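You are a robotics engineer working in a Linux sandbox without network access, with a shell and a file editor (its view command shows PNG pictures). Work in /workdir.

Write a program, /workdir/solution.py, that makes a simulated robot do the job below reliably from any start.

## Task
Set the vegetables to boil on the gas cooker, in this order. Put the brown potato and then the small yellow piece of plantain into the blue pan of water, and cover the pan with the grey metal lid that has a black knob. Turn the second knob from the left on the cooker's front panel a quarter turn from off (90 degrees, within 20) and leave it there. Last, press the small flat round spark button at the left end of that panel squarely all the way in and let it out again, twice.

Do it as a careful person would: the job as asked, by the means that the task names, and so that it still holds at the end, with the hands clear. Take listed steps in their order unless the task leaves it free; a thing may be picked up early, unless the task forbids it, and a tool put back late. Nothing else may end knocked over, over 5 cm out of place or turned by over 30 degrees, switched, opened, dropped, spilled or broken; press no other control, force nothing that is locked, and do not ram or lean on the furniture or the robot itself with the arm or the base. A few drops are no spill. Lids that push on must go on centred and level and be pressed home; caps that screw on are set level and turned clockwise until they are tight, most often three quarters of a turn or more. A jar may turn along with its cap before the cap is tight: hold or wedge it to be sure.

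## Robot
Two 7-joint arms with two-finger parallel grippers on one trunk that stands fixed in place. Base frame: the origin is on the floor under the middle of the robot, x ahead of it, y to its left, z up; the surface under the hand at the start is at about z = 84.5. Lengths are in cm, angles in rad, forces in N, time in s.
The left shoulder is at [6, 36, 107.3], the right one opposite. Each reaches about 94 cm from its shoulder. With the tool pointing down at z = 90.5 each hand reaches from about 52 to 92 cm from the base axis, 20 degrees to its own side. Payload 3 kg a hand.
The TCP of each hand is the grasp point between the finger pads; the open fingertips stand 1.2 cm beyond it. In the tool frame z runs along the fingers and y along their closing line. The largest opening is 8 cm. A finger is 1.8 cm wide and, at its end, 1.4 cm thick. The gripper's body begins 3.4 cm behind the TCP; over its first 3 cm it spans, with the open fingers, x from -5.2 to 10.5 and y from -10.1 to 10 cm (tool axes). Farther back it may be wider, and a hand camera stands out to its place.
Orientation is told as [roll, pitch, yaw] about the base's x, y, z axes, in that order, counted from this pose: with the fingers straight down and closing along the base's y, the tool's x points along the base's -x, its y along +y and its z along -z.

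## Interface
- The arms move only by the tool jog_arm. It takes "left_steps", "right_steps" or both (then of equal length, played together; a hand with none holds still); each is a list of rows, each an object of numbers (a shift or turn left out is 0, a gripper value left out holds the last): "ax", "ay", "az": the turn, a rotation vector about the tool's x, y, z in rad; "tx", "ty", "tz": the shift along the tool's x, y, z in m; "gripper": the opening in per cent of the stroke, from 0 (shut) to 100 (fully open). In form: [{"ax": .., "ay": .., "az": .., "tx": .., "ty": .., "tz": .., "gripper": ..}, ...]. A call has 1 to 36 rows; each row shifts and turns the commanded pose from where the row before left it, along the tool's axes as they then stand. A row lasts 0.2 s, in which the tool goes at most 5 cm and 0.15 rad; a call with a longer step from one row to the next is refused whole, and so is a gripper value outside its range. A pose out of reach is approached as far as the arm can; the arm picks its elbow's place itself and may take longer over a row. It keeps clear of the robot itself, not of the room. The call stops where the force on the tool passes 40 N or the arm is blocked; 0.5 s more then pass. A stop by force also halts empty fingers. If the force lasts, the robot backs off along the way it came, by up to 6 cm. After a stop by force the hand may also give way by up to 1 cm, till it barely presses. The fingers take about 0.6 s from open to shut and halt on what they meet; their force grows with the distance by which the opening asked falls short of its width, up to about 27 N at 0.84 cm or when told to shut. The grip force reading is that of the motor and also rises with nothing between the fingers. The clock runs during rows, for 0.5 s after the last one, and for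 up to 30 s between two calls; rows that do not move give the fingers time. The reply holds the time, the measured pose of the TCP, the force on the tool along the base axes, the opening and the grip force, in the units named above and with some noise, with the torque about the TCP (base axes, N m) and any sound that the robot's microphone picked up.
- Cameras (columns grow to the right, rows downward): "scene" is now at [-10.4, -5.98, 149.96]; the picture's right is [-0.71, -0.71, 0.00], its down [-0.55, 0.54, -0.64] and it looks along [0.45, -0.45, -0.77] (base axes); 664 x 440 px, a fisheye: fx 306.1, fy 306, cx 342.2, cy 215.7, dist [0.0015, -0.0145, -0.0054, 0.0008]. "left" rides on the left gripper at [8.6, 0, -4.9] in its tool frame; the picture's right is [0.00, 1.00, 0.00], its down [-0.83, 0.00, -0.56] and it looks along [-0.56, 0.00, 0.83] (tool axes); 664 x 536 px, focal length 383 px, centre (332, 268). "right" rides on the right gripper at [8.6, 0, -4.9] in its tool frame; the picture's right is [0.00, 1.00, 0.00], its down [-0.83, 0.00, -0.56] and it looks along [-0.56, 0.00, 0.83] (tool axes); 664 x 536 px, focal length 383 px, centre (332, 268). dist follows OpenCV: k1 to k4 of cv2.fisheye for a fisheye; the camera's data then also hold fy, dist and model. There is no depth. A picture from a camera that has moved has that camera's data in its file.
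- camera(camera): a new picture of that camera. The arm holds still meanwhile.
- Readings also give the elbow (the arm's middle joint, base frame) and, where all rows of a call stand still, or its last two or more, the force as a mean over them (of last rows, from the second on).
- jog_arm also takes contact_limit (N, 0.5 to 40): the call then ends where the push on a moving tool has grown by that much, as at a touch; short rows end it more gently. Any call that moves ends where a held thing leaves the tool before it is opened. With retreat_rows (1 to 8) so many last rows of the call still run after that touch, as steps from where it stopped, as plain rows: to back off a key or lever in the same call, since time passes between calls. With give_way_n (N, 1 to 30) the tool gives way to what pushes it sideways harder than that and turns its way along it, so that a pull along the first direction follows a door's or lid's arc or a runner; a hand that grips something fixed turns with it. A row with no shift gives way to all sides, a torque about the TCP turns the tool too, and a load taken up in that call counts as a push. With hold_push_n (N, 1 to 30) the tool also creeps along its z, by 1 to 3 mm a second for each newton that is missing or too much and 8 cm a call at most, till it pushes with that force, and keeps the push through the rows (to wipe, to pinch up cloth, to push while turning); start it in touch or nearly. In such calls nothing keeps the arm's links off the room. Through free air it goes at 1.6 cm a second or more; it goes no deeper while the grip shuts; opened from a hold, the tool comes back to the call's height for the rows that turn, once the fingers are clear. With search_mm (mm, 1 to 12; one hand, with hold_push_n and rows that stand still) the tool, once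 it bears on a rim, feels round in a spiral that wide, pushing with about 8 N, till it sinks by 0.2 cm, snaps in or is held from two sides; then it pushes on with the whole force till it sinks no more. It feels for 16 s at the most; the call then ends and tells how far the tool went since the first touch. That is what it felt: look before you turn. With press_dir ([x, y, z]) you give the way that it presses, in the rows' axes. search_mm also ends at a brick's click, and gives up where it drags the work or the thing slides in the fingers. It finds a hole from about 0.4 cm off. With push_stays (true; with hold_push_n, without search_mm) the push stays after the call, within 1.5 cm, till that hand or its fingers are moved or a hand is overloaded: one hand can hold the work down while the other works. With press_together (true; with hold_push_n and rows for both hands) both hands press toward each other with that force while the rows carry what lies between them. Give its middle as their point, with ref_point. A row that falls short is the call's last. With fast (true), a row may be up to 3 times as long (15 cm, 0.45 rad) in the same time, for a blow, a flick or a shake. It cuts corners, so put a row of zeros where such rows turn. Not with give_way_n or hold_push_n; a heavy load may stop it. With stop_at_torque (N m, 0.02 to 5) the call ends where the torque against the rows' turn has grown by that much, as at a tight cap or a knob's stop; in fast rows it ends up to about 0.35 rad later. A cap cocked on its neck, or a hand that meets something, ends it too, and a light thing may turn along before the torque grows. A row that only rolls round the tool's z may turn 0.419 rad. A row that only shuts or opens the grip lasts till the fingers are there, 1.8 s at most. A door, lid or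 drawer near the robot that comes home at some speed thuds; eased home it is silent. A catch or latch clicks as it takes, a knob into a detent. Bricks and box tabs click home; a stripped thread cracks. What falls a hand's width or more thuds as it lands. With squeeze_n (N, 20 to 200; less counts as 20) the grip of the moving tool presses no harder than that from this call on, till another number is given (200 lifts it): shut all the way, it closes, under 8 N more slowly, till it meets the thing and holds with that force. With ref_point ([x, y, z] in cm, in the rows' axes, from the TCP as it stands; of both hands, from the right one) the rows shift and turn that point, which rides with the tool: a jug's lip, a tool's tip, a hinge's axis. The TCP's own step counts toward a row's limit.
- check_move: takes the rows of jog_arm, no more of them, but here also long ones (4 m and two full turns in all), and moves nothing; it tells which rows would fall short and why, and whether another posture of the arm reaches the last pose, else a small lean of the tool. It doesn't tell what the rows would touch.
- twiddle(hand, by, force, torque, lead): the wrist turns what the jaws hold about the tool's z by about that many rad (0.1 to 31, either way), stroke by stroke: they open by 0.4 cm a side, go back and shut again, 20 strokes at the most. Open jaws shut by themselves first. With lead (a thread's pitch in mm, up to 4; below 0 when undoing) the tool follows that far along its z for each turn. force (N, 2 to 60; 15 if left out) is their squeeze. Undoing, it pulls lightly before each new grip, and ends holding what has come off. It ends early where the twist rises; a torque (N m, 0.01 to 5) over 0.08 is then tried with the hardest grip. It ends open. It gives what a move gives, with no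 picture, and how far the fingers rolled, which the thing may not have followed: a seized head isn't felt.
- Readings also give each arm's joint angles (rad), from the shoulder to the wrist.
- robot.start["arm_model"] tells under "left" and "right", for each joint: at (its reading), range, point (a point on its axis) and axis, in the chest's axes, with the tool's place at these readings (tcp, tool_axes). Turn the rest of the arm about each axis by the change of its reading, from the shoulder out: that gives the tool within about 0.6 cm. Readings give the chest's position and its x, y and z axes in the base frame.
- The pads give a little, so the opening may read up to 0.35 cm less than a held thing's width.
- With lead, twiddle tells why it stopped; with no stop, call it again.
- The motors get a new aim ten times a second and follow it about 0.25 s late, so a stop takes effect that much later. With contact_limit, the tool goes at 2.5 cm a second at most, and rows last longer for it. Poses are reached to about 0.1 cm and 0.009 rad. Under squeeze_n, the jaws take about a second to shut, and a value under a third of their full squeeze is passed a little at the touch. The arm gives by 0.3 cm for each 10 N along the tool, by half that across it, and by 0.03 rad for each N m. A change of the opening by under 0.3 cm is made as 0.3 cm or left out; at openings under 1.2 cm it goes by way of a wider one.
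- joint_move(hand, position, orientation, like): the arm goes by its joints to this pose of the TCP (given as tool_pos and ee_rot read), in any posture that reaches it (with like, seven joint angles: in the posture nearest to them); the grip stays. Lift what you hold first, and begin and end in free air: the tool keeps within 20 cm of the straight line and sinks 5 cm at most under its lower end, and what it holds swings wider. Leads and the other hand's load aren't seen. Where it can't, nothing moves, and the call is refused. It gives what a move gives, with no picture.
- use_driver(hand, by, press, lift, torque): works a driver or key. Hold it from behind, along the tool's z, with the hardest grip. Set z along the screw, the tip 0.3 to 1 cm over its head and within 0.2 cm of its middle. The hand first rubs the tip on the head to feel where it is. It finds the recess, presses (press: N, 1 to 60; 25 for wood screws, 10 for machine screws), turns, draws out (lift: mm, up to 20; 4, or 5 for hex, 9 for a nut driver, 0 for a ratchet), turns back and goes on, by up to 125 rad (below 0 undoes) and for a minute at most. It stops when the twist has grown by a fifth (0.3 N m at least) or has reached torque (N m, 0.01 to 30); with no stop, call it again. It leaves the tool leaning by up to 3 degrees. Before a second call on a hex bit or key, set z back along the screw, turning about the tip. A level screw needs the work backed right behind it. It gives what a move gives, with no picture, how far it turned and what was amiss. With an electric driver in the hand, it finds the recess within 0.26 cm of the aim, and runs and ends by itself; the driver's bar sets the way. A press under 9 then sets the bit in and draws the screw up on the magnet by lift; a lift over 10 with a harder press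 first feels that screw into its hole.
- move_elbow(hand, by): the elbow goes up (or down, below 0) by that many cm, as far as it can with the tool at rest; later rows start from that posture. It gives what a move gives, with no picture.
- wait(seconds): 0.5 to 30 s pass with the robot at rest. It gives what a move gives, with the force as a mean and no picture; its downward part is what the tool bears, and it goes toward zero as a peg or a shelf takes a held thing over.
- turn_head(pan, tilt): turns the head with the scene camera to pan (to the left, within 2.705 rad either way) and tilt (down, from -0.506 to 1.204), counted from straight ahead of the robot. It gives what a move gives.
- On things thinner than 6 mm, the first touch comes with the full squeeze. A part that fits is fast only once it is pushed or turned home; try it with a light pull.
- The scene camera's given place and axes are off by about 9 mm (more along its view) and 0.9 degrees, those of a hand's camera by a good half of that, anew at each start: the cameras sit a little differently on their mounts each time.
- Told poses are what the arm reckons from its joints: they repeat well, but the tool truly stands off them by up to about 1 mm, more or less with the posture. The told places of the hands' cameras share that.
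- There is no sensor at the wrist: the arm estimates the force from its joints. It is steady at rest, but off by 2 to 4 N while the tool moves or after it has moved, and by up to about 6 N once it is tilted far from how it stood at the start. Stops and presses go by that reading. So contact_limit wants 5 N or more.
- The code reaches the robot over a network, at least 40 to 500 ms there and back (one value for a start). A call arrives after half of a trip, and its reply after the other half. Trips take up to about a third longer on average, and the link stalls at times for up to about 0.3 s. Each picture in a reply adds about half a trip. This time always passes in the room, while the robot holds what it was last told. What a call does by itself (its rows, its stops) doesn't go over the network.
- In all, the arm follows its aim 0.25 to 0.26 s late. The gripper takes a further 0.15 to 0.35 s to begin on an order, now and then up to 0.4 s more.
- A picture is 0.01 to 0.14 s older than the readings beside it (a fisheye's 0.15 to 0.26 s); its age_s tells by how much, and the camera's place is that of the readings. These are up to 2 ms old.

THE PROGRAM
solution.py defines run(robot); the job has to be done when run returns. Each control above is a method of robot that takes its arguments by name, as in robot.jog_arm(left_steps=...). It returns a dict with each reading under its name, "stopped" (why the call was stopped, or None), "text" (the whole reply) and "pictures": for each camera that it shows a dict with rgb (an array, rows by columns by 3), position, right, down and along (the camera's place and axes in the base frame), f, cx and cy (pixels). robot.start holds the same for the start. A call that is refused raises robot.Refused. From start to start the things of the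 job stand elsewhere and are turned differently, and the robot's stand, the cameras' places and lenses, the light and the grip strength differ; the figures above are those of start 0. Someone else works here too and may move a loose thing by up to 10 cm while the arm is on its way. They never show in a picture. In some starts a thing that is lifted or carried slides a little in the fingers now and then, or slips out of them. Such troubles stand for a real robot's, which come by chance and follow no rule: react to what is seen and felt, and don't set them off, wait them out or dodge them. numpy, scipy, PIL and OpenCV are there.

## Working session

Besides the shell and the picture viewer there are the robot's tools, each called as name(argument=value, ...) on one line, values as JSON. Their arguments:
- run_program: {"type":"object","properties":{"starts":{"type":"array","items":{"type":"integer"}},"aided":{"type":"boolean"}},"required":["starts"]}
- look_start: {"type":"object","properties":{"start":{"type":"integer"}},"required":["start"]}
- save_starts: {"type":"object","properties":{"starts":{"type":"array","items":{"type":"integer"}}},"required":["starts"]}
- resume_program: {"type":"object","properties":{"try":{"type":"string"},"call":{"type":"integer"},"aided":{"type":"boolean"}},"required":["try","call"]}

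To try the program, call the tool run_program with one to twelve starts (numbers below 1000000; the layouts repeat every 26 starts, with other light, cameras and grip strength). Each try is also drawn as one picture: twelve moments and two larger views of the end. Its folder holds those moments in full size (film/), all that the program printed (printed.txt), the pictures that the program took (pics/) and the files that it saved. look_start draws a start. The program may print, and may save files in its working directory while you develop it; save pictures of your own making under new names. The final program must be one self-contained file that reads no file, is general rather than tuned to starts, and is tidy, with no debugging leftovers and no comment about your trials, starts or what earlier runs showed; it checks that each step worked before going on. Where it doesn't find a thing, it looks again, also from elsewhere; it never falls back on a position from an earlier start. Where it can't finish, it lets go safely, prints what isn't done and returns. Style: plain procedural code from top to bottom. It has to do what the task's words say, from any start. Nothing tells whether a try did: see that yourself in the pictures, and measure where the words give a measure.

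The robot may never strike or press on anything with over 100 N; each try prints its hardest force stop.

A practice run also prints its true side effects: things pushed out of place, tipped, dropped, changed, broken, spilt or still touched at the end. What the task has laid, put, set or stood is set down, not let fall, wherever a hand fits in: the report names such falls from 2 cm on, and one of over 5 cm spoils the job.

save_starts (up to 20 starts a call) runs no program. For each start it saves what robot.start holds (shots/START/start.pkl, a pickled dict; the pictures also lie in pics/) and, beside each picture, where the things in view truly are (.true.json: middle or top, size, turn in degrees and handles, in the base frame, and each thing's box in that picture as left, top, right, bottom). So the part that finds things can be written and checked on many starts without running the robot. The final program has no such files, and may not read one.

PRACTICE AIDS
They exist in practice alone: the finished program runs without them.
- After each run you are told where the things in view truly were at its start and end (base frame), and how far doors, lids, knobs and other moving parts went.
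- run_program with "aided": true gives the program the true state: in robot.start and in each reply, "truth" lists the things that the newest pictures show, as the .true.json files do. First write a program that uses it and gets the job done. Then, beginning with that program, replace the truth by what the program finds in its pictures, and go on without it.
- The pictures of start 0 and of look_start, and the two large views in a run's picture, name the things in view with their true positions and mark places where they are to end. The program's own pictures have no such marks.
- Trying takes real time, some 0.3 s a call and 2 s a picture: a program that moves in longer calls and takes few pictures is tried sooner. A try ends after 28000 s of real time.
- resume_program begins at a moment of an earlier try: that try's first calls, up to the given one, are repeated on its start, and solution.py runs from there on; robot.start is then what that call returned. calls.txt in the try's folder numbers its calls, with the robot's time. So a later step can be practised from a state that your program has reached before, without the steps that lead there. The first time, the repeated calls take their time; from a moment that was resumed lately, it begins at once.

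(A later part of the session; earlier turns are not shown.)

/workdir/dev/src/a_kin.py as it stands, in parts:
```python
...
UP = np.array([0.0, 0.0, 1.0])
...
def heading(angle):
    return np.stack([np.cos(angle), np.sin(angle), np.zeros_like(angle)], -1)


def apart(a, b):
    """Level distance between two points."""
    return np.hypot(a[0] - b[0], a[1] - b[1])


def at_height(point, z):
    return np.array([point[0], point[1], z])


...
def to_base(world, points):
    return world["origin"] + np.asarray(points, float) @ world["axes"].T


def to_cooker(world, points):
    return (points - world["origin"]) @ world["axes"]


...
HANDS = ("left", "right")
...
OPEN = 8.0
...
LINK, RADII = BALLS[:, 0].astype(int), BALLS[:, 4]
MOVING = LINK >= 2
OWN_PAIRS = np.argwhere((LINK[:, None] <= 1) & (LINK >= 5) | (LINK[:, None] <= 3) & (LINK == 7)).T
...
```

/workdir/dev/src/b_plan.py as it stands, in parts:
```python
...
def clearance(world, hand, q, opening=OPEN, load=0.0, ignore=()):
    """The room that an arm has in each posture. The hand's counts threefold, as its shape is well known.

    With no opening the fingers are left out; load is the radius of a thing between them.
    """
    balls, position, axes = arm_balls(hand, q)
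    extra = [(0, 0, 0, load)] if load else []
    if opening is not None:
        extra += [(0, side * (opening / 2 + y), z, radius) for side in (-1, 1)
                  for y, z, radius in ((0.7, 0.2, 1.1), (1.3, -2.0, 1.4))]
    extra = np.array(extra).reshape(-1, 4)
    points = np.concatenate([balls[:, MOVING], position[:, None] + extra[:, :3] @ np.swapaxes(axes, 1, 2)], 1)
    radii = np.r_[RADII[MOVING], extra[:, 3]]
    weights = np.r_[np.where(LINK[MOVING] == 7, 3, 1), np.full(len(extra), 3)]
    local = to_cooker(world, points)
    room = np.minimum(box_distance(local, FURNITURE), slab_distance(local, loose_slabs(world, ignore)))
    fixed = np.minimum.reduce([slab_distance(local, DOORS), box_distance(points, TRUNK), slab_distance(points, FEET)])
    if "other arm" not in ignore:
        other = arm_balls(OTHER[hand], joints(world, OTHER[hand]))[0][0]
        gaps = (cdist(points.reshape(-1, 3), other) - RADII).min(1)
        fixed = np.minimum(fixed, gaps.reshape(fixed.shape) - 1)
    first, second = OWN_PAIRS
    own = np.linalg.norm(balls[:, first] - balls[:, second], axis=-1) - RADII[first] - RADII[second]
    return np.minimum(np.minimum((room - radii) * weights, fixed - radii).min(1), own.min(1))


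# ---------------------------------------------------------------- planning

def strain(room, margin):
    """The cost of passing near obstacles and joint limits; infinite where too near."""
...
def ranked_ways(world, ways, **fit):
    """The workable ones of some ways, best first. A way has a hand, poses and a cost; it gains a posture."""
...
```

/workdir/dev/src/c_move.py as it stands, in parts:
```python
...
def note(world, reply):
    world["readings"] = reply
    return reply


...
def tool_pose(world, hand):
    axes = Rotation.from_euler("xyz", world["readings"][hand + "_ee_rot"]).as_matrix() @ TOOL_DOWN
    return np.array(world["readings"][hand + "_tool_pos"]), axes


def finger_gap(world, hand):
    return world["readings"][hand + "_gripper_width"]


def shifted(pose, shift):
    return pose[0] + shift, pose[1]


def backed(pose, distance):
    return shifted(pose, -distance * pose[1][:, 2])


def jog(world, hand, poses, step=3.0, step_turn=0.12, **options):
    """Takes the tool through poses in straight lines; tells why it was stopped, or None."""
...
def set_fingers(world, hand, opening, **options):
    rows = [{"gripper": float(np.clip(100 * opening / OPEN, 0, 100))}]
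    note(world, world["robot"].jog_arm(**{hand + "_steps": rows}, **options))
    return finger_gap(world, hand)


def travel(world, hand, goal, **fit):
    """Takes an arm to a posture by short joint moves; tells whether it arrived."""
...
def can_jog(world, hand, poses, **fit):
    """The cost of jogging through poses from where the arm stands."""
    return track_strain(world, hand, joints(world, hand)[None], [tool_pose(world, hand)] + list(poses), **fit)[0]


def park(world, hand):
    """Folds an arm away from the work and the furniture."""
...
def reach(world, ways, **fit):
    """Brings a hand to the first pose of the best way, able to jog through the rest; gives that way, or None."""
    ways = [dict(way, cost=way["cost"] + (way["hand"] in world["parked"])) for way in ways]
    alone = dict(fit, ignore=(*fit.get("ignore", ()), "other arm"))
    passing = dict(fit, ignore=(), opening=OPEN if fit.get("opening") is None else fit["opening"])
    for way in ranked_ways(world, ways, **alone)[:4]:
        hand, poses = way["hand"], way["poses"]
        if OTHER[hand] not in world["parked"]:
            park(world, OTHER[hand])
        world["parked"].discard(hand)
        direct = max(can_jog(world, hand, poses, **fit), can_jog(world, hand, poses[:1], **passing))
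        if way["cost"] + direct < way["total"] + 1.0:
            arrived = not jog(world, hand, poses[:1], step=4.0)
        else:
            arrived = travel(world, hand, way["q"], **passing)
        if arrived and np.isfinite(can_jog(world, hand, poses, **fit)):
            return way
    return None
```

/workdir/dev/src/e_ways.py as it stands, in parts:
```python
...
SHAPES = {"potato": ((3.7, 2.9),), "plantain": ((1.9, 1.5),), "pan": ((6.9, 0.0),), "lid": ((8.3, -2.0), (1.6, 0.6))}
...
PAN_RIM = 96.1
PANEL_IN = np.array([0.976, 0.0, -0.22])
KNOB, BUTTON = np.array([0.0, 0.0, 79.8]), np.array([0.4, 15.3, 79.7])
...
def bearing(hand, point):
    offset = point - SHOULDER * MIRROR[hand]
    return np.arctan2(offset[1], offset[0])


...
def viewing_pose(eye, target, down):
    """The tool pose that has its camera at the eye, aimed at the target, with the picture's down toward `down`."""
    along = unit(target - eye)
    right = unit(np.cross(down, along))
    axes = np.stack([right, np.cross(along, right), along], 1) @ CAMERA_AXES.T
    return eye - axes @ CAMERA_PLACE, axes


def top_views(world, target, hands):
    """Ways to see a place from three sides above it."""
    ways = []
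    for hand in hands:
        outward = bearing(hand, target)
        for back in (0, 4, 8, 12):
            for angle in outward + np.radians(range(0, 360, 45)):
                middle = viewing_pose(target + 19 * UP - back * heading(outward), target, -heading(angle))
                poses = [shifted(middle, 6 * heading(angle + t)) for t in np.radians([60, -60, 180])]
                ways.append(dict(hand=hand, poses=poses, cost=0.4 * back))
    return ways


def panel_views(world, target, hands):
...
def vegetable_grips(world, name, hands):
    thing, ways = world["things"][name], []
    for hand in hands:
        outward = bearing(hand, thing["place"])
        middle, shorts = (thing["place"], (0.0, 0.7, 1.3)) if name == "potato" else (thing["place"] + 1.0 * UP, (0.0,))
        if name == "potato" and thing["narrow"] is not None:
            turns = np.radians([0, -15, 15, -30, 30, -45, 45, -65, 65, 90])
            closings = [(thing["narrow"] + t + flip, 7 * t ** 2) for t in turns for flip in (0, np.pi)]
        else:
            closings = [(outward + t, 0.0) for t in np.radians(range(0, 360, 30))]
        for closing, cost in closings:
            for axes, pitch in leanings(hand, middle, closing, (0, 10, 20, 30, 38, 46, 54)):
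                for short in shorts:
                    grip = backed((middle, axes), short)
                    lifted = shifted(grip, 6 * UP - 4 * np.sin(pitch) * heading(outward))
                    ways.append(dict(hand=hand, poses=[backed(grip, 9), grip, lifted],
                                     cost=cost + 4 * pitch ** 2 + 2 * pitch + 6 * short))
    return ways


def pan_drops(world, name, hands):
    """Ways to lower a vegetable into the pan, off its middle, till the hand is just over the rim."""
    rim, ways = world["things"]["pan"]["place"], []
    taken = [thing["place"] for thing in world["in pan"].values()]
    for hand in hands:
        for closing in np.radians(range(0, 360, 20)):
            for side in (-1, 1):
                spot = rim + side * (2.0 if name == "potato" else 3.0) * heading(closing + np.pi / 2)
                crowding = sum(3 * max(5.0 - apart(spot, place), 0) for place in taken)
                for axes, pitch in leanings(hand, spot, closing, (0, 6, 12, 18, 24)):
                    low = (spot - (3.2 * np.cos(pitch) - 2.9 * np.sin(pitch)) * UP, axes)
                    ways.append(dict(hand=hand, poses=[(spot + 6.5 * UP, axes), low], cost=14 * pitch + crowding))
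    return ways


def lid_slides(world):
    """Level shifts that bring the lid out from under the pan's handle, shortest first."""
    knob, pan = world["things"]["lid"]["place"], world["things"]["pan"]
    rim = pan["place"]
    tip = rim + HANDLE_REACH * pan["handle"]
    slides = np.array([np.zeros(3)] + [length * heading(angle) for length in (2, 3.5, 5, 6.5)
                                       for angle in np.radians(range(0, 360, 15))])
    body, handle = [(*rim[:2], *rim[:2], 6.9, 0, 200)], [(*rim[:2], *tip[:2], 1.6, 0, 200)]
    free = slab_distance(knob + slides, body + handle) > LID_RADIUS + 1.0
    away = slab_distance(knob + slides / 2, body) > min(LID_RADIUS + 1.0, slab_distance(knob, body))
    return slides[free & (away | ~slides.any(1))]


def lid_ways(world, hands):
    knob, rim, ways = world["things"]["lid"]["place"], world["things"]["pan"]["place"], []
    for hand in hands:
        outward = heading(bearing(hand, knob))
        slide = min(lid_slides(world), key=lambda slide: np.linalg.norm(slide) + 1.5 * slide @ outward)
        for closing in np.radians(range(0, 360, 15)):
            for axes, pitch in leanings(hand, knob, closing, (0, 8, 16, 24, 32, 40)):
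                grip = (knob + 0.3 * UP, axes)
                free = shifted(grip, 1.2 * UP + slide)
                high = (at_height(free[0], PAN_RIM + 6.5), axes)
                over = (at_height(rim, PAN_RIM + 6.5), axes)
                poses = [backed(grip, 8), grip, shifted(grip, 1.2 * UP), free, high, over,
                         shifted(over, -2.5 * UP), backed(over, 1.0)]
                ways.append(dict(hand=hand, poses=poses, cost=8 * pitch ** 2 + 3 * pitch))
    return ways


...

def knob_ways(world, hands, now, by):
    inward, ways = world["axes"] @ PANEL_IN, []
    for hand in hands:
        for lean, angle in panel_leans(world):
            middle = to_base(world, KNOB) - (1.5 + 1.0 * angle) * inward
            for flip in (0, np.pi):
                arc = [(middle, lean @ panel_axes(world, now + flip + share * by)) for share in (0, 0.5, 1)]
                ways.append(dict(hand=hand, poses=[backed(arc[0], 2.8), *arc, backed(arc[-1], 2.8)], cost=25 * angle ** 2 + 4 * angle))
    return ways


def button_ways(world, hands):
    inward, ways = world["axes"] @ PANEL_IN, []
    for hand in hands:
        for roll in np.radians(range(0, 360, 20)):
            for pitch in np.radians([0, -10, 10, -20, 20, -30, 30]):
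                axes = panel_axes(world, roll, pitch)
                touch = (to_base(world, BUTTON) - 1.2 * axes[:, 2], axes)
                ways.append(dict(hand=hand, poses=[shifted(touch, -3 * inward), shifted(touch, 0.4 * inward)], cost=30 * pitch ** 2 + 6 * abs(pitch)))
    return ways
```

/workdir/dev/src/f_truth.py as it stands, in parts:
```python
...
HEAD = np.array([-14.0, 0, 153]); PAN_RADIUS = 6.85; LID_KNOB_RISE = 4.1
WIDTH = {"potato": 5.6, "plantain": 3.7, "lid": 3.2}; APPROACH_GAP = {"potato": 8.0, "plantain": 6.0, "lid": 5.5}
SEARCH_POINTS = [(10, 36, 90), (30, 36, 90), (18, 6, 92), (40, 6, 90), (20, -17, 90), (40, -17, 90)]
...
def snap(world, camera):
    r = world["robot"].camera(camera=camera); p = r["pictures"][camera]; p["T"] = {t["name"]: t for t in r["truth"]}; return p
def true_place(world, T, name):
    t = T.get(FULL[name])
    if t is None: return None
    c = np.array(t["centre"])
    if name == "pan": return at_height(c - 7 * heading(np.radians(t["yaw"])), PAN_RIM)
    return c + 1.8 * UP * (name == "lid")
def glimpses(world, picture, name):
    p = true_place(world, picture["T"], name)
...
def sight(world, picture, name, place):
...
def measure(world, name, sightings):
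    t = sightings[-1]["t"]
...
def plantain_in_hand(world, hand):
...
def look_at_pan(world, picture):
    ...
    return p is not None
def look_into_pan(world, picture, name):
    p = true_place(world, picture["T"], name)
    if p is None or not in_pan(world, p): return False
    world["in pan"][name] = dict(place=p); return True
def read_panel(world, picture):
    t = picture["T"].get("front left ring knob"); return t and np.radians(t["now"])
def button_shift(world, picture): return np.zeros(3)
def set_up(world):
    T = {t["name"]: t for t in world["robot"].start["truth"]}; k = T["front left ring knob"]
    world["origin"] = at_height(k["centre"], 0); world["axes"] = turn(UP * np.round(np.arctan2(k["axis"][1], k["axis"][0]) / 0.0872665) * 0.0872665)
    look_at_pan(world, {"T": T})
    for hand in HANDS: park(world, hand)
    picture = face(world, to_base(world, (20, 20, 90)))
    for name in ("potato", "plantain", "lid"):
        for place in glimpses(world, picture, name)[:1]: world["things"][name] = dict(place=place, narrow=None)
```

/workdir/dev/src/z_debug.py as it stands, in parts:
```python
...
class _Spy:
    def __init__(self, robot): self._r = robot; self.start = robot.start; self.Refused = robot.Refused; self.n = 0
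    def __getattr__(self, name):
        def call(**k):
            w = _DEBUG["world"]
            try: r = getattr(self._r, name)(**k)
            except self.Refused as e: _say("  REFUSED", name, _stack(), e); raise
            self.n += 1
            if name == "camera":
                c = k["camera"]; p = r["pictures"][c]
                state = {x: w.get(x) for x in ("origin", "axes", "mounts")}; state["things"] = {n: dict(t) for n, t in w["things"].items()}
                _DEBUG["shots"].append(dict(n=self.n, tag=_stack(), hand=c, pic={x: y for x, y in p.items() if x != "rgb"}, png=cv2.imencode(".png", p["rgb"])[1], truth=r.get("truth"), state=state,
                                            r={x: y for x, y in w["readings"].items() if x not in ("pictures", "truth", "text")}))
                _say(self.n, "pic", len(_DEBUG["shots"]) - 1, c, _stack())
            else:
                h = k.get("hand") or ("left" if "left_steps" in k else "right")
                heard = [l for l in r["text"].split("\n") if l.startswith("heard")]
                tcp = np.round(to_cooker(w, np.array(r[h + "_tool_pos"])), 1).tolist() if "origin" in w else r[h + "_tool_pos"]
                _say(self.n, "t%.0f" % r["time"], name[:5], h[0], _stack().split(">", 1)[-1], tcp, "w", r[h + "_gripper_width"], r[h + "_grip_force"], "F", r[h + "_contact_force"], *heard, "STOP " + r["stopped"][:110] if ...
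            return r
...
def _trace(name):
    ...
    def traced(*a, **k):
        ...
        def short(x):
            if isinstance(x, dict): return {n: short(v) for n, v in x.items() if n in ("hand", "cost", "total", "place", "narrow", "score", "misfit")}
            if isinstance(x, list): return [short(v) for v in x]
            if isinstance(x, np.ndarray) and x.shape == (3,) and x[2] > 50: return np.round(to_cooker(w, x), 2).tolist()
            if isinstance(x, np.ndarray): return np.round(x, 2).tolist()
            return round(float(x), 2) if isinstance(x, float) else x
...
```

```bash
cd /workdir/dev/src; python - <<'E'
import re
def sub(path, old, new, count=1):
    s=open(path).read(); assert old in s,(path,old); open(path,'w').write(s.replace(old,new,count))
sub('b_plan.py','''    With no opening the fingers are left out; load is the radius of a thing between them.
''','''    With no opening the fingers are left out. Load is the radius of a thing between them,
    which has to stay low over the worktops.
''')
sub('b_plan.py','''    first, second = OWN_PAIRS
''','''    if load:
        u, v, z = to_cooker(world, position).T
        fixed[:, 0] = np.minimum(fixed[:, 0], RADII[MOVING][0] + np.minimum(u + 2, 110 - z))
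    first, second = OWN_PAIRS
''')
sub('b_plan.py','''    if load:
        u, v, z = to_cooker(world, position).T
        fixed[:, 0] = np.minimum(fixed[:, 0], RADII[MOVING][0] + np.minimum(u + 2, 110 - z))
    first, second = OWN_PAIRS
    own = np.linalg.norm(balls[:, first] - balls[:, second], axis=-1) - RADII[first] - RADII[second]
    return np.minimum(np.minimum((room - radii) * weights, fixed - radii).min(1), own.min(1))
''','''    first, second = OWN_PAIRS
    own = np.linalg.norm(balls[:, first] - balls[:, second], axis=-1) - RADII[first] - RADII[second]
    least = np.minimum(np.minimum((room - radii) * weights, fixed - radii).min(1), own.min(1))
    if load:
        u, _, z = to_cooker(world, position).T
        least = np.minimum(least, np.minimum(u + 4, 112 - z))
    return least
''')
sub('c_move.py','''            arrived = not jog(world, hand, poses[:1], step=4.0)
        else:
            arrived = travel(world, hand, way["q"], **passing)
        if arrived and np.isfinite(can_jog(world, hand, poses, **fit)):
            return way
''','''            arrived = not jog(world, hand, poses[:1], step=2.0 if world["held"] else 4.0)
        else:
            arrived = travel(world, hand, way["q"], **passing)
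        if arrived and np.isfinite(can_jog(world, hand, poses, **fit)):
            return way
        if world["held"] and not holds(world):
            break
''')
sub('e_ways.py','''def top_views(world, target, hands):
    """Ways to see a place from three sides above it."""
    ways = []
    for hand in hands:
        outward = bearing(hand, target)
        for back in (0, 4, 8, 12):
            for angle in outward + np.radians(range(0, 360, 45)):
                middle = viewing_pose(target + 19 * UP - back * heading(outward), target, -heading(angle))
                poses = [shifted(middle, 6 * heading(angle + t)) for t in np.radians([60, -60, 180])]
                ways.append(dict(hand=hand, poses=poses, cost=0.4 * back))
    return ways
''','''def top_views(target, hands, spread=6.0):
    """Ways to see a place from three sides above it or, with no spread, just once."""
    ways = []
    for hand in hands:
        outward = bearing(hand, target)
        for height, back in itertools.product((19, 16), (0, 4, 8, 12)):
            for angle in outward + np.radians(range(0, 360, 45)):
                middle = viewing_pose(target + height * UP - back * heading(outward), target, -heading(angle))
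                poses = [shifted(middle, spread * heading(angle + t)) for t in np.radians([60, -60, 180])]
                ways.append(dict(hand=hand, poses=poses if spread else [middle], cost=0.5 * (back + 19 - height)))
    return ways
''')
sub('e_ways.py','''            closings = [(thing["narrow"] + t + flip, 7 * t ** 2) for t in turns for flip in (0, np.pi)]
        else:
            closings = [(outward + t, 0.0) for t in np.radians(range(0, 360, 30))]
        for closing, cost in closings:
''','''            closings = [(thing["narrow"] + t + flip, abs(t)) for t in turns for flip in (0, np.pi)]
        else:
            closings = [(outward + t, 0.0) for t in np.radians(range(0, 360, 30))]
        for closing, askew in closings:
''')
sub('e_ways.py','''                    ways.append(dict(hand=hand, poses=[backed(grip, 9), grip, lifted],
                                     cost=cost + 4 * pitch ** 2 + 2 * pitch + 6 * short))
    return ways
''','''                    ways.append(dict(hand=hand, poses=[backed(grip, 9), grip, lifted], firm=not short and askew < 0.3,
                                     cost=7 * askew ** 2 + 4 * pitch ** 2 + 2 * pitch + 6 * short))
    return ways


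def nearer_spots(world, hand, place):
    """Level shifts from a place to spots on the counter nearer to a hand's shoulder, with their costs."""
    shifts = []
    for u, v in itertools.product(range(8, 36, 3), (34, 37, 40)):
        shift = to_base(world, (u, v, place[2])) - place
        gain = -shift @ heading(bearing(hand, place))
        crowding = sum(max(10 - apart(place + shift, thing["place"]), 0) for thing in world["things"].values())
        if gain > 3:
            shifts.append((shift, crowding + 0.2 * np.linalg.norm(shift) - 0.5 * min(gain, 14)))
    return shifts
''')
sub('e_ways.py','''    taken = [thing["place"] for thing in world["in pan"].values()]
''','')
sub('e_ways.py','''for place in taken)''','''for place in world["in pan"].values())''')
sub('e_ways.py','''    return slides[free & (away | ~slides.any(1))]
''','''    fitting = slides[free & (away | ~slides.any(1))]
    return fitting if len(fitting) and knob[2] < PAN_RIM else slides[:1]
''')
sub('e_ways.py','''                high = (at_height(free[0], PAN_RIM + 6.5), axes)
''','''                high = (at_height(free[0], PAN_RIM + 6.5), axes)
''')
E
cat > g_job.py <<'E'
# ---------------------------------------------------------------- finding things

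def face(world, point):
    """Turns the head to a point and takes a picture."""
    offset = point - HEAD
    note(world, world["robot"].turn_head(pan=float(np.arctan2(offset[1], offset[0])),
                                         tilt=float(np.arctan2(-offset[2], np.hypot(*offset[:2])))))
    return snap(world, "scene")


def reach_view(world, views, hands):
    """Brings one of some hands, or else any hand, to one of the views that a function gives for them."""
    return reach(world, views(hands)) or reach(world, views(HANDS))


def search(world, name):
    """Yields places where a thing may be: where it was last seen, as the head sees it, as a hand sees it."""
    if name in world["things"]:
        yield world["things"][name]["place"]
    for hand in set(HANDS) - world["parked"]:
        park(world, hand)
    for point in ((20, 20, 90), (20, 45, 90), (25, -10, 90)):
        yield from glimpses(world, face(world, to_base(world, point)), name)[:2]
    for point in SEARCH_POINTS:
        way = reach(world, top_views(to_base(world, point), HANDS, spread=0))
        if way:
            yield from glimpses(world, snap(world, way["hand"]), name)[:1]


def inspect(world, name, place, hands):
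    """Measures a thing from three sides above its supposed place; gives None if it isn't there."""
    for _ in range(4):
        way = reach_view(world, lambda choice: top_views(place, choice), hands)
        sightings = []
        for pose in way["poses"] if way else ():
            jog(world, way["hand"], [pose], step=4.0)
            seen = sight(world, snap(world, way["hand"]), name, place)
            if seen:
                sightings.append(seen)
            if not seen or apart(seen["place"], place) > 3.5:
                break
        thing = measure(world, name, sightings) if len(sightings) == 3 else None
        if thing or not sightings:
            return thing
        place = sightings[-1]["place"]
    return None


def locate(world, name, ways):
    """Finds and measures a thing, with the hand that is best placed for the given ways to take it."""
    for place in search(world, name):
        world["things"][name] = dict(place=place, narrow=None)
        ranked = ranked_ways(world, ways(world, name), opening=APPROACH_GAP[name], ignore=(name, "other arm"))
        thing = inspect(world, name, place, [ranked[0]["hand"]] if ranked else HANDS)
        if thing:
            world["things"][name] = thing
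            return
        del world["things"][name]
    raise RuntimeError(f"the {name} was not found")


def view_pan(world):
    """Measures the pan, and notes what lies in it, from straight above."""
    for place in search(world, "pan"):
        for _ in range(2):
            way = reach(world, top_views(place, HANDS, spread=0))
            picture = way and snap(world, way["hand"])
            if not picture or not look_at_pan(world, picture):
                break
            if apart(place, world["things"]["pan"]["place"]) < 3.0:
                world["in pan"] = pan_contents(world, picture)
                return
            place = world["things"]["pan"]["place"]
    raise RuntimeError("the pan was not found")


def still_there(world, hand, name):
    """Whether a last look from the hand shows the thing where it was measured."""
    place = world["things"][name]["place"]
    seen = sight(world, snap(world, hand), name, place)
    if seen and apart(seen["place"], place) >= 1.2:
        world["things"][name]["place"] = seen["place"]
        return False
    return bool(seen)


# ---------------------------------------------------------------- taking and letting go

def holds(world):
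    """Whether the thing that was taken is still between the fingers."""
    hand, name = world["held"]["hand"], world["held"]["name"]
    if name == "plantain":
        return plantain_in_hand(world, hand)
    return finger_gap(world, hand) > 0.6 * WIDTH[name]


def close_gently(world, hand):
    """Closes on the soft plantain in small steps till it is just held."""
    for opening in np.arange(WIDTH["plantain"] + 0.98, 2.0, -0.32):
        set_fingers(world, hand, opening)
        force = note(world, world["robot"].wait(seconds=0.5))[hand + "_grip_force"]
        if force > (1.5 if opening < WIDTH["plantain"] else 3.0):
            return


def take(world, name, ways):
    """Grips a measured thing in the best of some ways; gives that way, or None with the hand clear again."""
    way = reach(world, ways, opening=APPROACH_GAP[name], ignore=(name,))
    if not way or not still_there(world, way["hand"], name):
        return None
    hand, (above, grip) = way["hand"], way["poses"][:2]
    world["held"] = dict(hand=hand, name=name, above=above, grip=grip, place=world["things"][name]["place"])
    set_fingers(world, hand, APPROACH_GAP[name])
    if not (jog(world, hand, [backed(grip, 5)]) or jog(world, hand, [grip], step=0.4, contact_limit=7)):
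        if name == "plantain":
            close_gently(world, hand)
        else:
            set_fingers(world, hand, 0)
        if not jog(world, hand, [shifted(grip, 0.8 * UP)], step=0.4) and holds(world):
            del world["things"][name]
            return way
    release(world, above, world["held"]["place"])
    return None


def release(world, clear, place):
    """Opens the fingers and takes them to a clear pose, noting the place where the thing should be now."""
    hand, name = world["held"]["hand"], world["held"]["name"]
    world["held"] = None
    world["things"][name] = dict(place=place, narrow=None)
    set_fingers(world, hand, max(finger_gap(world, hand), WIDTH[name]) + 1.0)
    jog(world, hand, [clear], step=2.0)
    set_fingers(world, hand, OPEN)


def carry(world, poses, step=1.5, **options):
    """Takes the held thing through poses; tells whether it is still held. If not, the hand is made free."""
    hand = world["held"]["hand"]
    if poses:
        jog(world, hand, poses, step=step, **options)
    if holds(world):
        return True
    position, axes = tool_pose(world, hand)
    release(world, (at_height(position, max(position[2], PAN_RIM + 3)), axes),
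            at_height(position, world["held"]["place"][2]))
    return False


def load_fit(world):
    """How a hand with its load is to be fitted into the room."""
    hand, name = world["held"]["hand"], world["held"]["name"]
    return dict(opening=finger_gap(world, hand), load=min(WIDTH[name] / 2, 2.2))


def put_back(world):
    """Sets the held thing down where it was taken."""
    held = world["held"]
    reach(world, [dict(hand=held["hand"], poses=[shifted(held["grip"], 4 * UP), held["grip"]], cost=0)], **load_fit(world))
    if carry(world, [held["grip"]], step=0.4, contact_limit=7):
        release(world, held["above"], held["place"])


# ---------------------------------------------------------------- the vegetables

def vegetable_ways(world, name):
    """Grips of a vegetable, each with the added cost of reaching into the pan with that hand."""
    ways = []
    for hand in HANDS:
        drops = ranked_ways(world, pan_drops(world, name, [hand]), opening=WIDTH[name], ignore=("pan", name, "other arm"))
        if drops:
            ways += [dict(way, cost=way["cost"] + drops[0]["cost"]) for way in vegetable_grips(world, name, [hand])]
    return ways


def draw_nearer(world):
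    """Sets a poorly gripped thing down again where it is easier to reach; tells whether there is such a spot."""
    held = world["held"]
    for shift, _ in sorted(nearer_spots(world, held["hand"], held["place"]), key=lambda spot: spot[1]):
        over, down, clear = (shifted(pose, shift) for pose in (tool_pose(world, held["hand"]), held["grip"], held["above"]))
        if np.isfinite(can_jog(world, held["hand"], [over, down, clear], opening=OPEN)):
            if carry(world, [over], step=0.8) and carry(world, [down], step=0.3, contact_limit=7):
                release(world, clear, held["place"] + shift)
            return True
    return False


def lower_into_pan(world):
    """Carries the held vegetable into the pan and lets it go there, or else puts it back."""
    hand, name = world["held"]["hand"], world["held"]["name"]
    for _ in range(3):
        aimed = world["things"]["pan"]["place"]
        way = reach(world, pan_drops(world, name, [hand]), ignore=("pan",),
                    opening=finger_gap(world, hand), load=SHAPES[name][0][0])
        if not carry(world, []):
            return
        if not way or not look_at_pan(world, snap(world, hand)):
            break
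        shift = world["things"]["pan"]["place"] - aimed
        if np.linalg.norm(shift) > 2.0:
            continue
        over, low = (shifted(pose, shift) for pose in way["poses"])
        jog(world, hand, [over, (at_height(low[0], PAN_RIM + 3.5), low[1])], step=1.5)
        jog(world, hand, [low], step=0.4, contact_limit=7)
        if tool_pose(world, hand)[0][2] < PAN_RIM - 1.0:
            release(world, over, low[0] - 3 * UP)
            return
        jog(world, hand, [over])
    put_back(world)


def put_in_pan(world, name):
    nearer = 0
    for _ in range(9):
        if name not in world["things"] or over_pan(world, world["things"][name]["place"]):
            view_pan(world)
        if name in world["in pan"]:
            world["things"].pop(name, None)
            return
        locate(world, name, vegetable_ways)
        way = not over_pan(world, world["things"][name]["place"]) and take(world, name, vegetable_ways(world, name))
        if way and not way["firm"] and nearer < 2 and draw_nearer(world):
            nearer += 1
        elif way and carry(world, way["poses"][2:]):
            lower_into_pan(world)
    raise RuntimeError(f"the {name} could not be put into the pan")


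# ---------------------------------------------------------------- the lid

def over_pan(world, place):
    return apart(place, world["things"]["pan"]["place"]) < PAN_RADIUS + 1.0


def move_lid(world):
    """Takes the measured lid by its knob and sets it on the pan."""
    way = take(world, "lid", lid_ways(world, "lid"))
    if not way:
        return
    raised, free, high, over, low, clear = way["poses"][2:]
    if carry(world, [raised, free, high, over]) and carry(world, [low], step=0.2, contact_limit=6):
        release(world, clear, world["things"]["pan"]["place"] + LID_KNOB_RISE * UP)


def cover_pan(world):
    for _ in range(7):
        locate(world, "lid", lid_ways)
        knob, rim = world["things"]["lid"]["place"], world["things"]["pan"]["place"]
        if apart(knob, rim) < 0.8 and abs(knob[2] - PAN_RIM - LID_KNOB_RISE) < 1.0:
            return
        move_lid(world)
    raise RuntimeError("the lid could not be set on the pan")


# ---------------------------------------------------------------- the panel

def view_panel(world, hands):
    """Measures the panel from close by and gives the second knob's angle, clockwise from off."""
    for v in (6, 3, 9, 0):
        way = reach_view(world, lambda choice: panel_views(world, to_base(world, KNOB + [0, v, 0]), choice), hands)
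        angle = read_panel(world, snap(world, way["hand"])) if way else None
        if angle is not None:
            return angle
    raise RuntimeError("the cooker's knobs were not found")


def turn_knob(world):
    ranked = ranked_ways(world, knob_ways(world, 0.0, np.pi / 2), opening=None, ignore=("other arm",))
    hands = [ranked[0]["hand"]] if ranked else HANDS
    for _ in range(5):
        angle = view_panel(world, hands)
        if abs(angle - np.pi / 2) < np.radians(9):
            return
        way = reach(world, knob_ways(world, angle, np.pi / 2 - angle), opening=None)
        if not way:
            continue
        hand, (before, grip, half, turned, after) = way["hand"], way["poses"]
        set_fingers(world, hand, 2.6)
        if not jog(world, hand, [grip], step=0.3, contact_limit=9) and set_fingers(world, hand, 0) > 0.5:
            jog(world, hand, [half, turned], step_turn=0.1, stop_at_torque=1.5)
        set_fingers(world, hand, 2.6)
        jog(world, hand, [backed(tool_pose(world, hand), 2.8)], step=1.5)
        set_fingers(world, hand, OPEN)
    raise RuntimeError("the knob could not be set to a quarter turn")


def press_once(world, hand, near):
    """Pushes the button till it clicks and bottoms, and lets it out; tells whether it clicked."""
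    inward = world["axes"] @ PANEL_IN
    jog(world, hand, [near], step=1.0)
    clicked = False
    for force in (14, 22, 30):
        reply = note(world, world["robot"].jog_arm(**{hand + "_steps": [{"tz": 0.0}] * 3}, hold_push_n=force,
                                                   press_dir=(inward @ tool_pose(world, hand)[1]).tolist()))
        clicked = "heard: click" in reply["text"]
        if clicked or reply["stopped"]:
            break
    jog(world, hand, [shifted(near, -0.5 * inward)], step=1.0)
    return clicked


def press_button(world):
    presses = 0
    for _ in range(4):
        way = reach(world, button_ways(world), opening=None)
        if way:
            hand, (before, pressed) = way["hand"], way["poses"]
            shift = button_shift(world, snap(world, hand))
            set_fingers(world, hand, 0)
            near = shifted(pressed, shift - 0.9 * world["axes"] @ PANEL_IN)
            while presses < 2 and press_once(world, hand, near):
                presses += 1
            jog(world, hand, [before])
            set_fingers(world, hand, OPEN)
            if presses == 2:
                return
        view_panel(world, HANDS)
    raise RuntimeError(f"the button clicked {presses} times out of two")


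# ---------------------------------------------------------------- the job

def let_go(world):
    """Sets down what is still held and takes the hands out of the way."""
    if world["held"]:
        put_back(world)
    for hand in set(HANDS) - world["parked"]:
        park(world, hand)


def run(robot):
    world = {"robot": robot, "readings": robot.start, "random": np.random.default_rng(0),
             "things": {}, "in pan": {}, "parked": set(), "held": None}
    steps = [("finding the cooker", set_up, ()),
             ("potato into the pan", put_in_pan, ("potato",)),
             ("plantain into the pan", put_in_pan, ("plantain",)),
             ("lid on the pan", cover_pan, ()),
             ("knob a quarter turn", turn_knob, ()),
             ("spark button twice", press_button, ())]
    for index, (_, step, arguments) in enumerate(steps):
        try:
            step(world, *arguments)
        except (RuntimeError, robot.Refused) as problem:
            print(f"Stopped: {problem}. Not done: {', '.join(title for title, _, _ in steps[index:])}.")
            break
    else:
        print("All steps are done.")
    let_go(world)
E
python - <<'E'
def sub(path, old, new, count=1):
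    s=open(path).read(); assert old in s,(path,old); open(path,'w').write(s.replace(old,new,count))
sub('e_ways.py','def lid_ways(world, hands):\n    knob, rim, ways = world["things"]["lid"]["place"], world["things"]["pan"]["place"], []\n    for hand in hands:','def lid_ways(world, name):\n    knob, rim, ways = world["things"][name]["place"], world["things"]["pan"]["place"], []\n    for hand in HANDS:')
sub('e_ways.py','shifted(over, -2.5 * UP), backed','shifted(over, -2.9 * UP), backed')
sub('e_ways.py','def knob_ways(world, hands, now, by):\n    inward, ways = world["axes"] @ PANEL_IN, []\n    for hand in hands:','def knob_ways(world, now, by):\n    inward, ways = world["axes"] @ PANEL_IN, []\n    for hand in HANDS:')
sub('e_ways.py','def button_ways(world, hands):\n    inward, ways = world["axes"] @ PANEL_IN, []\n    for hand in hands:','def button_ways(world):\n    inward, ways = world["axes"] @ PANEL_IN, []\n    for hand in HANDS:')
sub('f_truth.py','''def look_into_pan(world, picture, name):
    p = true_place(world, picture["T"], name)
    if p is None or not in_pan(world, p): return False
    world["in pan"][name] = dict(place=p); return True
''','''def pan_contents(world, picture):
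    P = {name: true_place(world, picture["T"], name) for name in ("potato", "plantain")}
    return {n: p for n, p in P.items() if p is not None and apart(p, world["things"]["pan"]["place"]) < 6}
''')
sub('f_truth.py','''world["things"][name] = dict(place=place, narrow=None)''','''world["things"][name] = dict(place=place, narrow=None)
    view_pan(world)''')
sub('z_debug.py','look_into_pan','pan_contents')
sub('z_debug.py','''if n in ("hand", "cost", "total", "place", "narrow", "score", "misfit")''','''if n in ("hand", "cost", "total", "place", "narrow", "score", "misfit", "firm", "potato", "plantain")''')
sub('z_debug.py','''h = k.get("hand") or ("left" if "left_steps" in k else "right")''','''h = k.get("hand") or ("left" if "left_steps" in k else "right" if "right_steps" in k else self.h); self.h = h''')
sub('z_debug.py','''self.n = 0
''','''self.n = 0; self.h = "left"
''')
E
cat > ../mk.sh <<'E'
#!/bin/bash
cd /workdir/dev/src
out=/workdir/solution.py
for f in "$@"; do cat $f; echo; echo; done | cat -s > /dev/null
python - "$@" <<'P'
import sys
open('/workdir/solution.py','w').write("\n\n\n".join(open(f).read().strip("\n") for f in sys.argv[1:])+"\n")
P
python -m pyflakes $out 2>/dev/null || python -m py_compile $out
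E
chmod +x ../mk.sh; ../mk.sh a_kin.py b_plan.py c_move.py e_ways.py f_truth.py g_job.py z_debug.py; wc -l /workdir/solution.py
```

```text
1093 /workdir/solution.py
```

run_program(starts=[13,0,16,19], aided=true)

```text
start 13: the program ran to its end; ended at 218 s after 148 calls; force stops 1, the hardest at 40 N; side effects: none; picture: runs/012_start13/film.png
truly, at the start (base frame, cm): potato middle [96.0, -11.4, 91.2], turned 5.0 degrees; milk pan middle [77.0, -49.4, 91.9], turned -90.0 degrees; fried plantain piece middle [71.1, -18.8, 89.9], turned -82.0 degrees; pot lid middle [84.5, -66.0, 89.9], turned -90.0 degrees; front left ring knob middle [58.5, -48.7, 79.8], turned to 0.0 degrees (shut 0.0, open 150.0); spark button middle [59.3, -33.4, 79.6], slid to -0.0 (shut 0.0, open 0.3); front right ring knob middle [58.5, -56.7, 79.8], turned to 0.0 degrees (shut 0.0, open 150.0); back right ring knob middle [58.5, -64.7, 79.8], turned to 0.0 degrees (shut 0.0, open 150.0); back left ring knob middle [58.5, -40.7, 79.8], turned to 0.0 degrees (shut 0.0, open 150.0)
truly, at the end (base frame, cm): potato middle [75.6, -41.4, 90.4], turned -135.0 degrees; milk pan middle [77.0, -49.4, 91.9], turned -90.0 degrees; fried plantain piece middle [79.9, -44.7, 89.4], turned -125.0 degrees; pot lid middle [77.1, -42.4, 98.4], turned -88.0 degrees; front left ring knob middle [58.5, -48.7, 79.8], turned to 88.8 degrees (shut 0.0, open 150.0); spark button middle [59.3, -33.4, 79.6], slid to -0.0 (shut 0.0, open 0.3)
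truly, parts that move: front left ring knob turns from 0 (shut) to 150 (open) degrees: 0 at the start, 0 to 89.8 on the way, 88.8 at the end; spark button slides from 0 (shut) to 3 (open) mm: -0 at the start, -0 to 3 on the way, -0 at the end; front right ring knob turns from 0 (shut) to 150 (open) degrees: 0 at the start, 0 to 0 on the way, 0 at the end; back right ring knob turns from 0 (shut) to 150 (open) degrees: 0 at the start, 0 to 0 on the way, 0 at the end; back left ring knob turns from 0 (shut) to 150 (open) degrees: 0 at the start, 0 to 0 on the way, 0 at the end; hot tap turns from 0 (shut) to 120 (open) degrees: 0 at the start, 0 to 0 on the way, 0 at the end; oven knob turns from 0 (shut) to 190 (open) degrees: 0 at the start, 0 to 0 on the way, 0 at the end; oven door turns from 0 (shut) to 88 (open) degrees: -0 at the start, -0 to -0 on the way, -0 at the end
All steps are done.

start 0: the program ran to its end; ended at 294 s after 197 calls; force stops 0; side effects: none; picture: runs/012_start0/film.png
truly, at the start (base frame, cm): potato middle [84.1, -40.8, 91.2], turned 142.0 degrees; milk pan middle [44.3, -57.6, 91.9], turned -135.0 degrees; fried plantain piece middle [63.0, -17.7, 89.9], turned -49.0 degrees; pot lid middle [37.8, -74.6, 89.9], turned -135.0 degrees; front left ring knob middle [31.7, -44.0, 79.8], turned to 0.0 degrees (shut 0.0, open 150.0); spark button middle [43.1, -33.7, 79.6], slid to -0.0 (shut 0.0, open 0.3)
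truly, at the end (base frame, cm): milk pan middle [44.3, -57.6, 91.9], turned -135.0 degrees; pot lid middle [49.4, -52.4, 98.4], turned -135.0 degrees; front left ring knob middle [31.7, -44.0, 79.8], turned to 0.0 degrees (shut 0.0, open 150.0); spark button middle [43.1, -33.7, 79.6], slid to -0.0 (shut 0.0, open 0.3); oven knob middle [14.3, -61.3, 79.8], turned to 0.0 degrees (shut 0.0, open 190.0); back right ring knob middle [20.4, -55.3, 79.8], turned to 0.0 degrees (shut 0.0, open 150.0); burner cap middle [32.5, -69.3, 86.3], turned -135.0 degrees; front right ring knob middle [26.0, -49.6, 79.8], turned to 0.0 degrees (shut 0.0, open 150.0)
truly, parts that move: front left ring knob turns from 0 (shut) to 150 (open) degrees: 0 at the start, 0 to 0 on the way, 0 at the end; spark button slides from 0 (shut) to 3 (open) mm: -0 at the start, -0 to -0 on the way, -0 at the end; front right ring knob turns from 0 (shut) to 150 (open) degrees: 0 at the start, 0 to 0 on the way, 0 at the end; back left ring knob turns from 0 (shut) to 150 (open) degrees: 0 at the start, 0 to 0 on the way, 0 at the end; hot tap turns from 0 (shut) to 120 (open) degrees: 0 at the start, 0 to 0 on the way, 0 at the end; oven door turns from 0 (shut) to 88 (open) degrees: -0 at the start, -0 to -0 on the way, -0 at the end; oven knob turns from 0 (shut) to 190 (open) degrees: 0 at the start, 0 to 0 on the way, 0 at the end; back right ring knob turns from 0 (shut) to 150 (open) degrees: 0 at the start, 0 to 0 on the way, 0 at the end
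Stopped: the knob could not be set to a quarter turn. Not done: knob a quarter turn, spark button twice.

start 16: the program ran to its end; ended at 227 s after 152 calls; force stops 0; side effects: plantain piece broken; picture: runs/012_start16/film.png
truly, at the start (base frame, cm): potato middle [95.9, 27.9, 91.2], turned -65.0 degrees; milk pan middle [82.0, -14.4, 91.9], turned -90.0 degrees; fried plantain piece middle [74.7, 24.4, 89.9], turned 6.0 degrees; pot lid middle [89.5, -31.0, 89.9], turned -90.0 degrees; front left ring knob middle [63.5, -13.7, 79.8], turned to 0.0 degrees (shut 0.0, open 150.0); spark button middle [64.3, 1.6, 79.6], slid to -0.0 (shut 0.0, open 0.3); back right ring knob middle [63.5, -29.7, 79.8], turned to 0.0 degrees (shut 0.0, open 150.0); front right ring knob middle [63.5, -21.7, 79.8], turned to 0.0 degrees (shut 0.0, open 150.0); oven knob middle [63.5, -38.2, 79.8], turned to 0.0 degrees (shut 0.0, open 190.0)
truly, at the end (base frame, cm): potato middle [78.0, -6.6, 90.4], turned -76.0 degrees; milk pan middle [81.7, -14.5, 91.9], turned -88.0 degrees; pot lid middle [81.5, -7.6, 98.4], turned -90.0 degrees; front left ring knob middle [63.5, -13.7, 79.8], turned to 89.9 degrees (shut 0.0, open 150.0)
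truly, parts that move: front left ring knob turns from 0 (shut) to 150 (open) degrees: 0 at the start, 0 to 89.9 on the way, 89.9 at the end; spark button slides from 0 (shut) to 3 (open) mm: -0 at the start, -0 to 1.4 on the way, -0 at the end; back right ring knob turns from 0 (shut) to 150 (open) degrees: 0 at the start, 0 to 0 on the way, 0 at the end; front right ring knob turns from 0 (shut) to 150 (open) degrees: 0 at the start, 0 to 0 on the way, 0 at the end; oven knob turns from 0 (shut) to 190 (open) degrees: 0 at the start, 0 to 0 on the way, 0 at the end; back left ring knob turns from 0 (shut) to 150 (open) degrees: 0 at the start, 0 to 0 on the way, 0 at the end; hot tap turns from 0 (shut) to 120 (open) degrees: 0 at the start, 0 to 0 on the way, 0 at the end; tap spout turns from -50 (shut) to 50 (open) degrees: -42 at the start, -42 to -42 on the way, -42 at the end
All steps are done.

start 19: the program ran to its end; ended at 170 s after 121 calls; force stops 0; side effects: none; picture: runs/012_start19/film.png
truly, at the start (base frame, cm): potato middle [90.8, -42.2, 91.2], turned -41.0 degrees; milk pan middle [47.8, -61.1, 91.9], turned -135.0 degrees; fried plantain piece middle [67.5, -38.5, 89.9], turned 79.0 degrees; pot lid middle [41.4, -78.1, 89.9], turned -135.0 degrees; front left ring knob middle [35.2, -47.5, 79.8], turned to 0.0 degrees (shut 0.0, open 150.0); spark button middle [46.6, -37.3, 79.6], slid to -0.0 (shut 0.0, open 0.3); back left ring knob middle [40.9, -41.8, 79.8], turned to 0.0 degrees (shut 0.0, open 150.0)
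truly, at the end (base frame, cm): potato middle [54.5, -53.8, 90.5], turned -83.0 degrees; milk pan middle [47.9, -61.0, 91.9], turned -135.0 degrees; fried plantain piece middle [50.3, -58.6, 89.4], turned -22.0 degrees; pot lid middle [52.9, -56.0, 98.4], turned -137.0 degrees; spark button middle [46.6, -37.3, 79.6], slid to -0.0 (shut 0.0, open 0.3)
truly, parts that move: front left ring knob turns from 0 (shut) to 150 (open) degrees: 0 at the start, 0 to 0 on the way, 0 at the end; spark button slides from 0 (shut) to 3 (open) mm: -0 at the start, -0 to -0 on the way, -0 at the end; back left ring knob turns from 0 (shut) to 150 (open) degrees: 0 at the start, 0 to 0 on the way, 0 at the end; front right ring knob turns from 0 (shut) to 150 (open) degrees: 0 at the start, 0 to 0 on the way, 0 at the end; back right ring knob turns from 0 (shut) to 150 (open) degrees: 0 at the start, 0 to 0 on the way, 0 at the end; hot tap turns from 0 (shut) to 120 (open) degrees: 0 at the start, 0 to 0 on the way, 0 at the end; oven door turns from 0 (shut) to 88 (open) degrees: -0 at the start, -0 to -0 on the way, -0 at the end; oven knob turns from 0 (shut) to 190 (open) degrees: 0 at the start, 0 to 0 on the way, 0 at the end
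Stopped: the cooker's knobs were not found. Not done: knob a quarter turn, spark button twice.
```

```bash
cd /workdir; echo 13; grep -n "STOP\|heard\|REFUSED" runs/012_start13/log.txt | cut -c1-250; grep -n "press_once\|press_button" runs/012_start13/log.txt | cut -c1-200; echo 16;  grep -n "STOP\|heard\|REFUSED\|close_gently\|press_once" runs/012_start16/log.txt | cut -c1-230
```

```text
13
161:106 t158 jog_a r move_lid>carry>jog [18.5, 6.3, 100.7] w 3.27 26.8 F [-0.7, 0.9, -2.5] STOP stopped in row 12 (right hand): the force on the tool changed by as much as was asked; the commanded pose now 
188:125 t189 jog_a r jog [-1.6, -0.0, 80.2] w 0.99 27.1 F [-7.2, -1.9, -4.0] heard: click 
204:137 t204 jog_a r press_once [-0.6, 15.3, 79.9] w 0.72 1.6 F [-6.5, 3.9, -1.0] heard: click STOP stopped in row 2 (right hand): the force on the tool passed its limit at 40 N (the readings are from after the
208:141 t208 jog_a r press_once [-0.4, 15.4, 79.9] w 0.0 0.1 F [-19.4, -1.5, 3.4] heard: click 
199:133 pic 30 right press_button>snap
202:135 t202 jog_a r press_once>jog [-1.3, 15.3, 80.1] w 0.0 21.5 F [-4.8, 1.8, -4.3] 
203:136 t203 jog_a r press_once [-0.8, 15.3, 79.9] w 0.0 21.0 F [-4.2, 1.1, -2.8] 
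204:137 t204 jog_a r press_once [-0.6, 15.3, 79.9] w 0.72 1.6 F [-6.5, 3.9, -1.0] heard: click STOP stopped in row 2 (right hand): the force on the tool passed its limit at 40 N (the readings are from
205:138 t205 jog_a r press_once>jog [-1.7, 15.3, 80.2] w 0.0 0.0 F [-3.7, 1.7, -2.8] 
206:139 t206 jog_a r press_once>jog [-1.2, 15.3, 80.1] w 0.0 0.1 F [-4.2, 1.8, -3.0] 
207:140 t207 jog_a r press_once [-0.7, 15.4, 80.0] w 0.0 0.0 F [-6.5, 0.0, -2.8] 
208:141 t208 jog_a r press_once [-0.4, 15.4, 79.9] w 0.0 0.1 F [-19.4, -1.5, 3.4] heard: click 
209:142 t209 jog_a r press_once>jog [-1.1, 15.3, 80.1] w 0.0 0.0 F [-2.7, 1.1, -4.3] 
16
90:57 t85 jog_a r take>close_gently>set_fingers [11.2, 38.1, 90.8] w 4.7 0.1 F [-1.7, -1.3, 1.2] 
91:58 t86 wait r take>close_gently [11.2, 38.1, 90.8] w 4.7 0.1 F [-1.8, -1.2, 0.7] 
92:59 t87 jog_a r take>close_gently>set_fingers [11.2, 38.1, 90.8] w 4.4 0.0 F [-1.8, -1.1, 0.8] 
93:60 t88 wait r take>close_gently [11.2, 38.1, 90.8] w 4.4 0.1 F [-1.8, -1.1, 1.0] 
94:61 t89 jog_a r take>close_gently>set_fingers [11.2, 38.1, 90.8] w 4.0 0.0 F [-1.7, -1.2, 0.8] 
95:62 t90 wait r take>close_gently [11.2, 38.1, 90.8] w 4.0 0.0 F [-1.8, -1.0, 0.5] 
96:63 t92 jog_a r take>close_gently>set_fingers [11.2, 38.1, 90.8] w 3.71 0.4 F [-1.8, -1.2, 0.7] 
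97:64 t93 wait r take>close_gently [11.2, 38.1, 90.8] w 3.71 0.1 F [-1.9, -0.9, 0.8] 
98:65 t95 jog_a r take>close_gently>set_fingers [11.2, 38.1, 90.8] w 3.36 0.0 F [-2.0, -1.1, 0.8] STOP stopped in row 1 (right hand): the held thing left the tool; the commanded pose is now the measured one
99:66 t96 wait r take>close_gently [11.2, 38.1, 90.8] w 3.39 0.6 F [-1.7, -1.2, 0.6] 
100:67 t98 jog_a r take>close_gently>set_fingers [11.2, 38.1, 90.8] w 3.22 4.5 F [-1.8, -1.1, 0.6] 
101:68 t99 wait r take>close_gently [11.2, 38.1, 90.8] w 3.21 5.2 F [-1.8, -0.9, 0.8] 
151:102 t155 jog_a r move_lid>carry>jog [18.0, 6.2, 100.4] w 3.26 26.5 F [-1.0, 0.8, 0.0] STOP stopped in row 14 (right hand): the force on the tool changed by as much as was asked; the commanded pose now 
187:130 t199 jog_a r jog [-1.6, 0.1, 80.2] w 0.97 27.2 F [-4.9, 4.8, 2.1] heard: click 
201:140 t212 jog_a r press_once>jog [-1.3, 15.3, 80.1] w 0.0 21.0 F [-3.7, -1.4, -0.3] 
202:141 t213 jog_a r press_once [-0.7, 15.3, 79.9] w 0.0 20.9 F [-7.4, -0.5, 1.2] heard: click 
203:142 t214 jog_a r press_once>jog [-1.6, 15.2, 80.2] w 0.0 21.2 F [-3.3, 0.3, -0.3] 
204:143 t215 jog_a r press_once>jog [-1.3, 15.4, 80.1] w 0.0 21.3 F [-2.4, -1.0, 0.4] 
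205:144 t216 jog_a r press_once [-0.7, 15.3, 79.9] w 0.0 21.1 F [-5.1, -1.4, -0.1] heard: click 
206:145 t217 jog_a r press_once>jog [-1.7, 15.3, 80.2] w 0.0 21.2 F [-2.5, -0.3, 0.1] 
```

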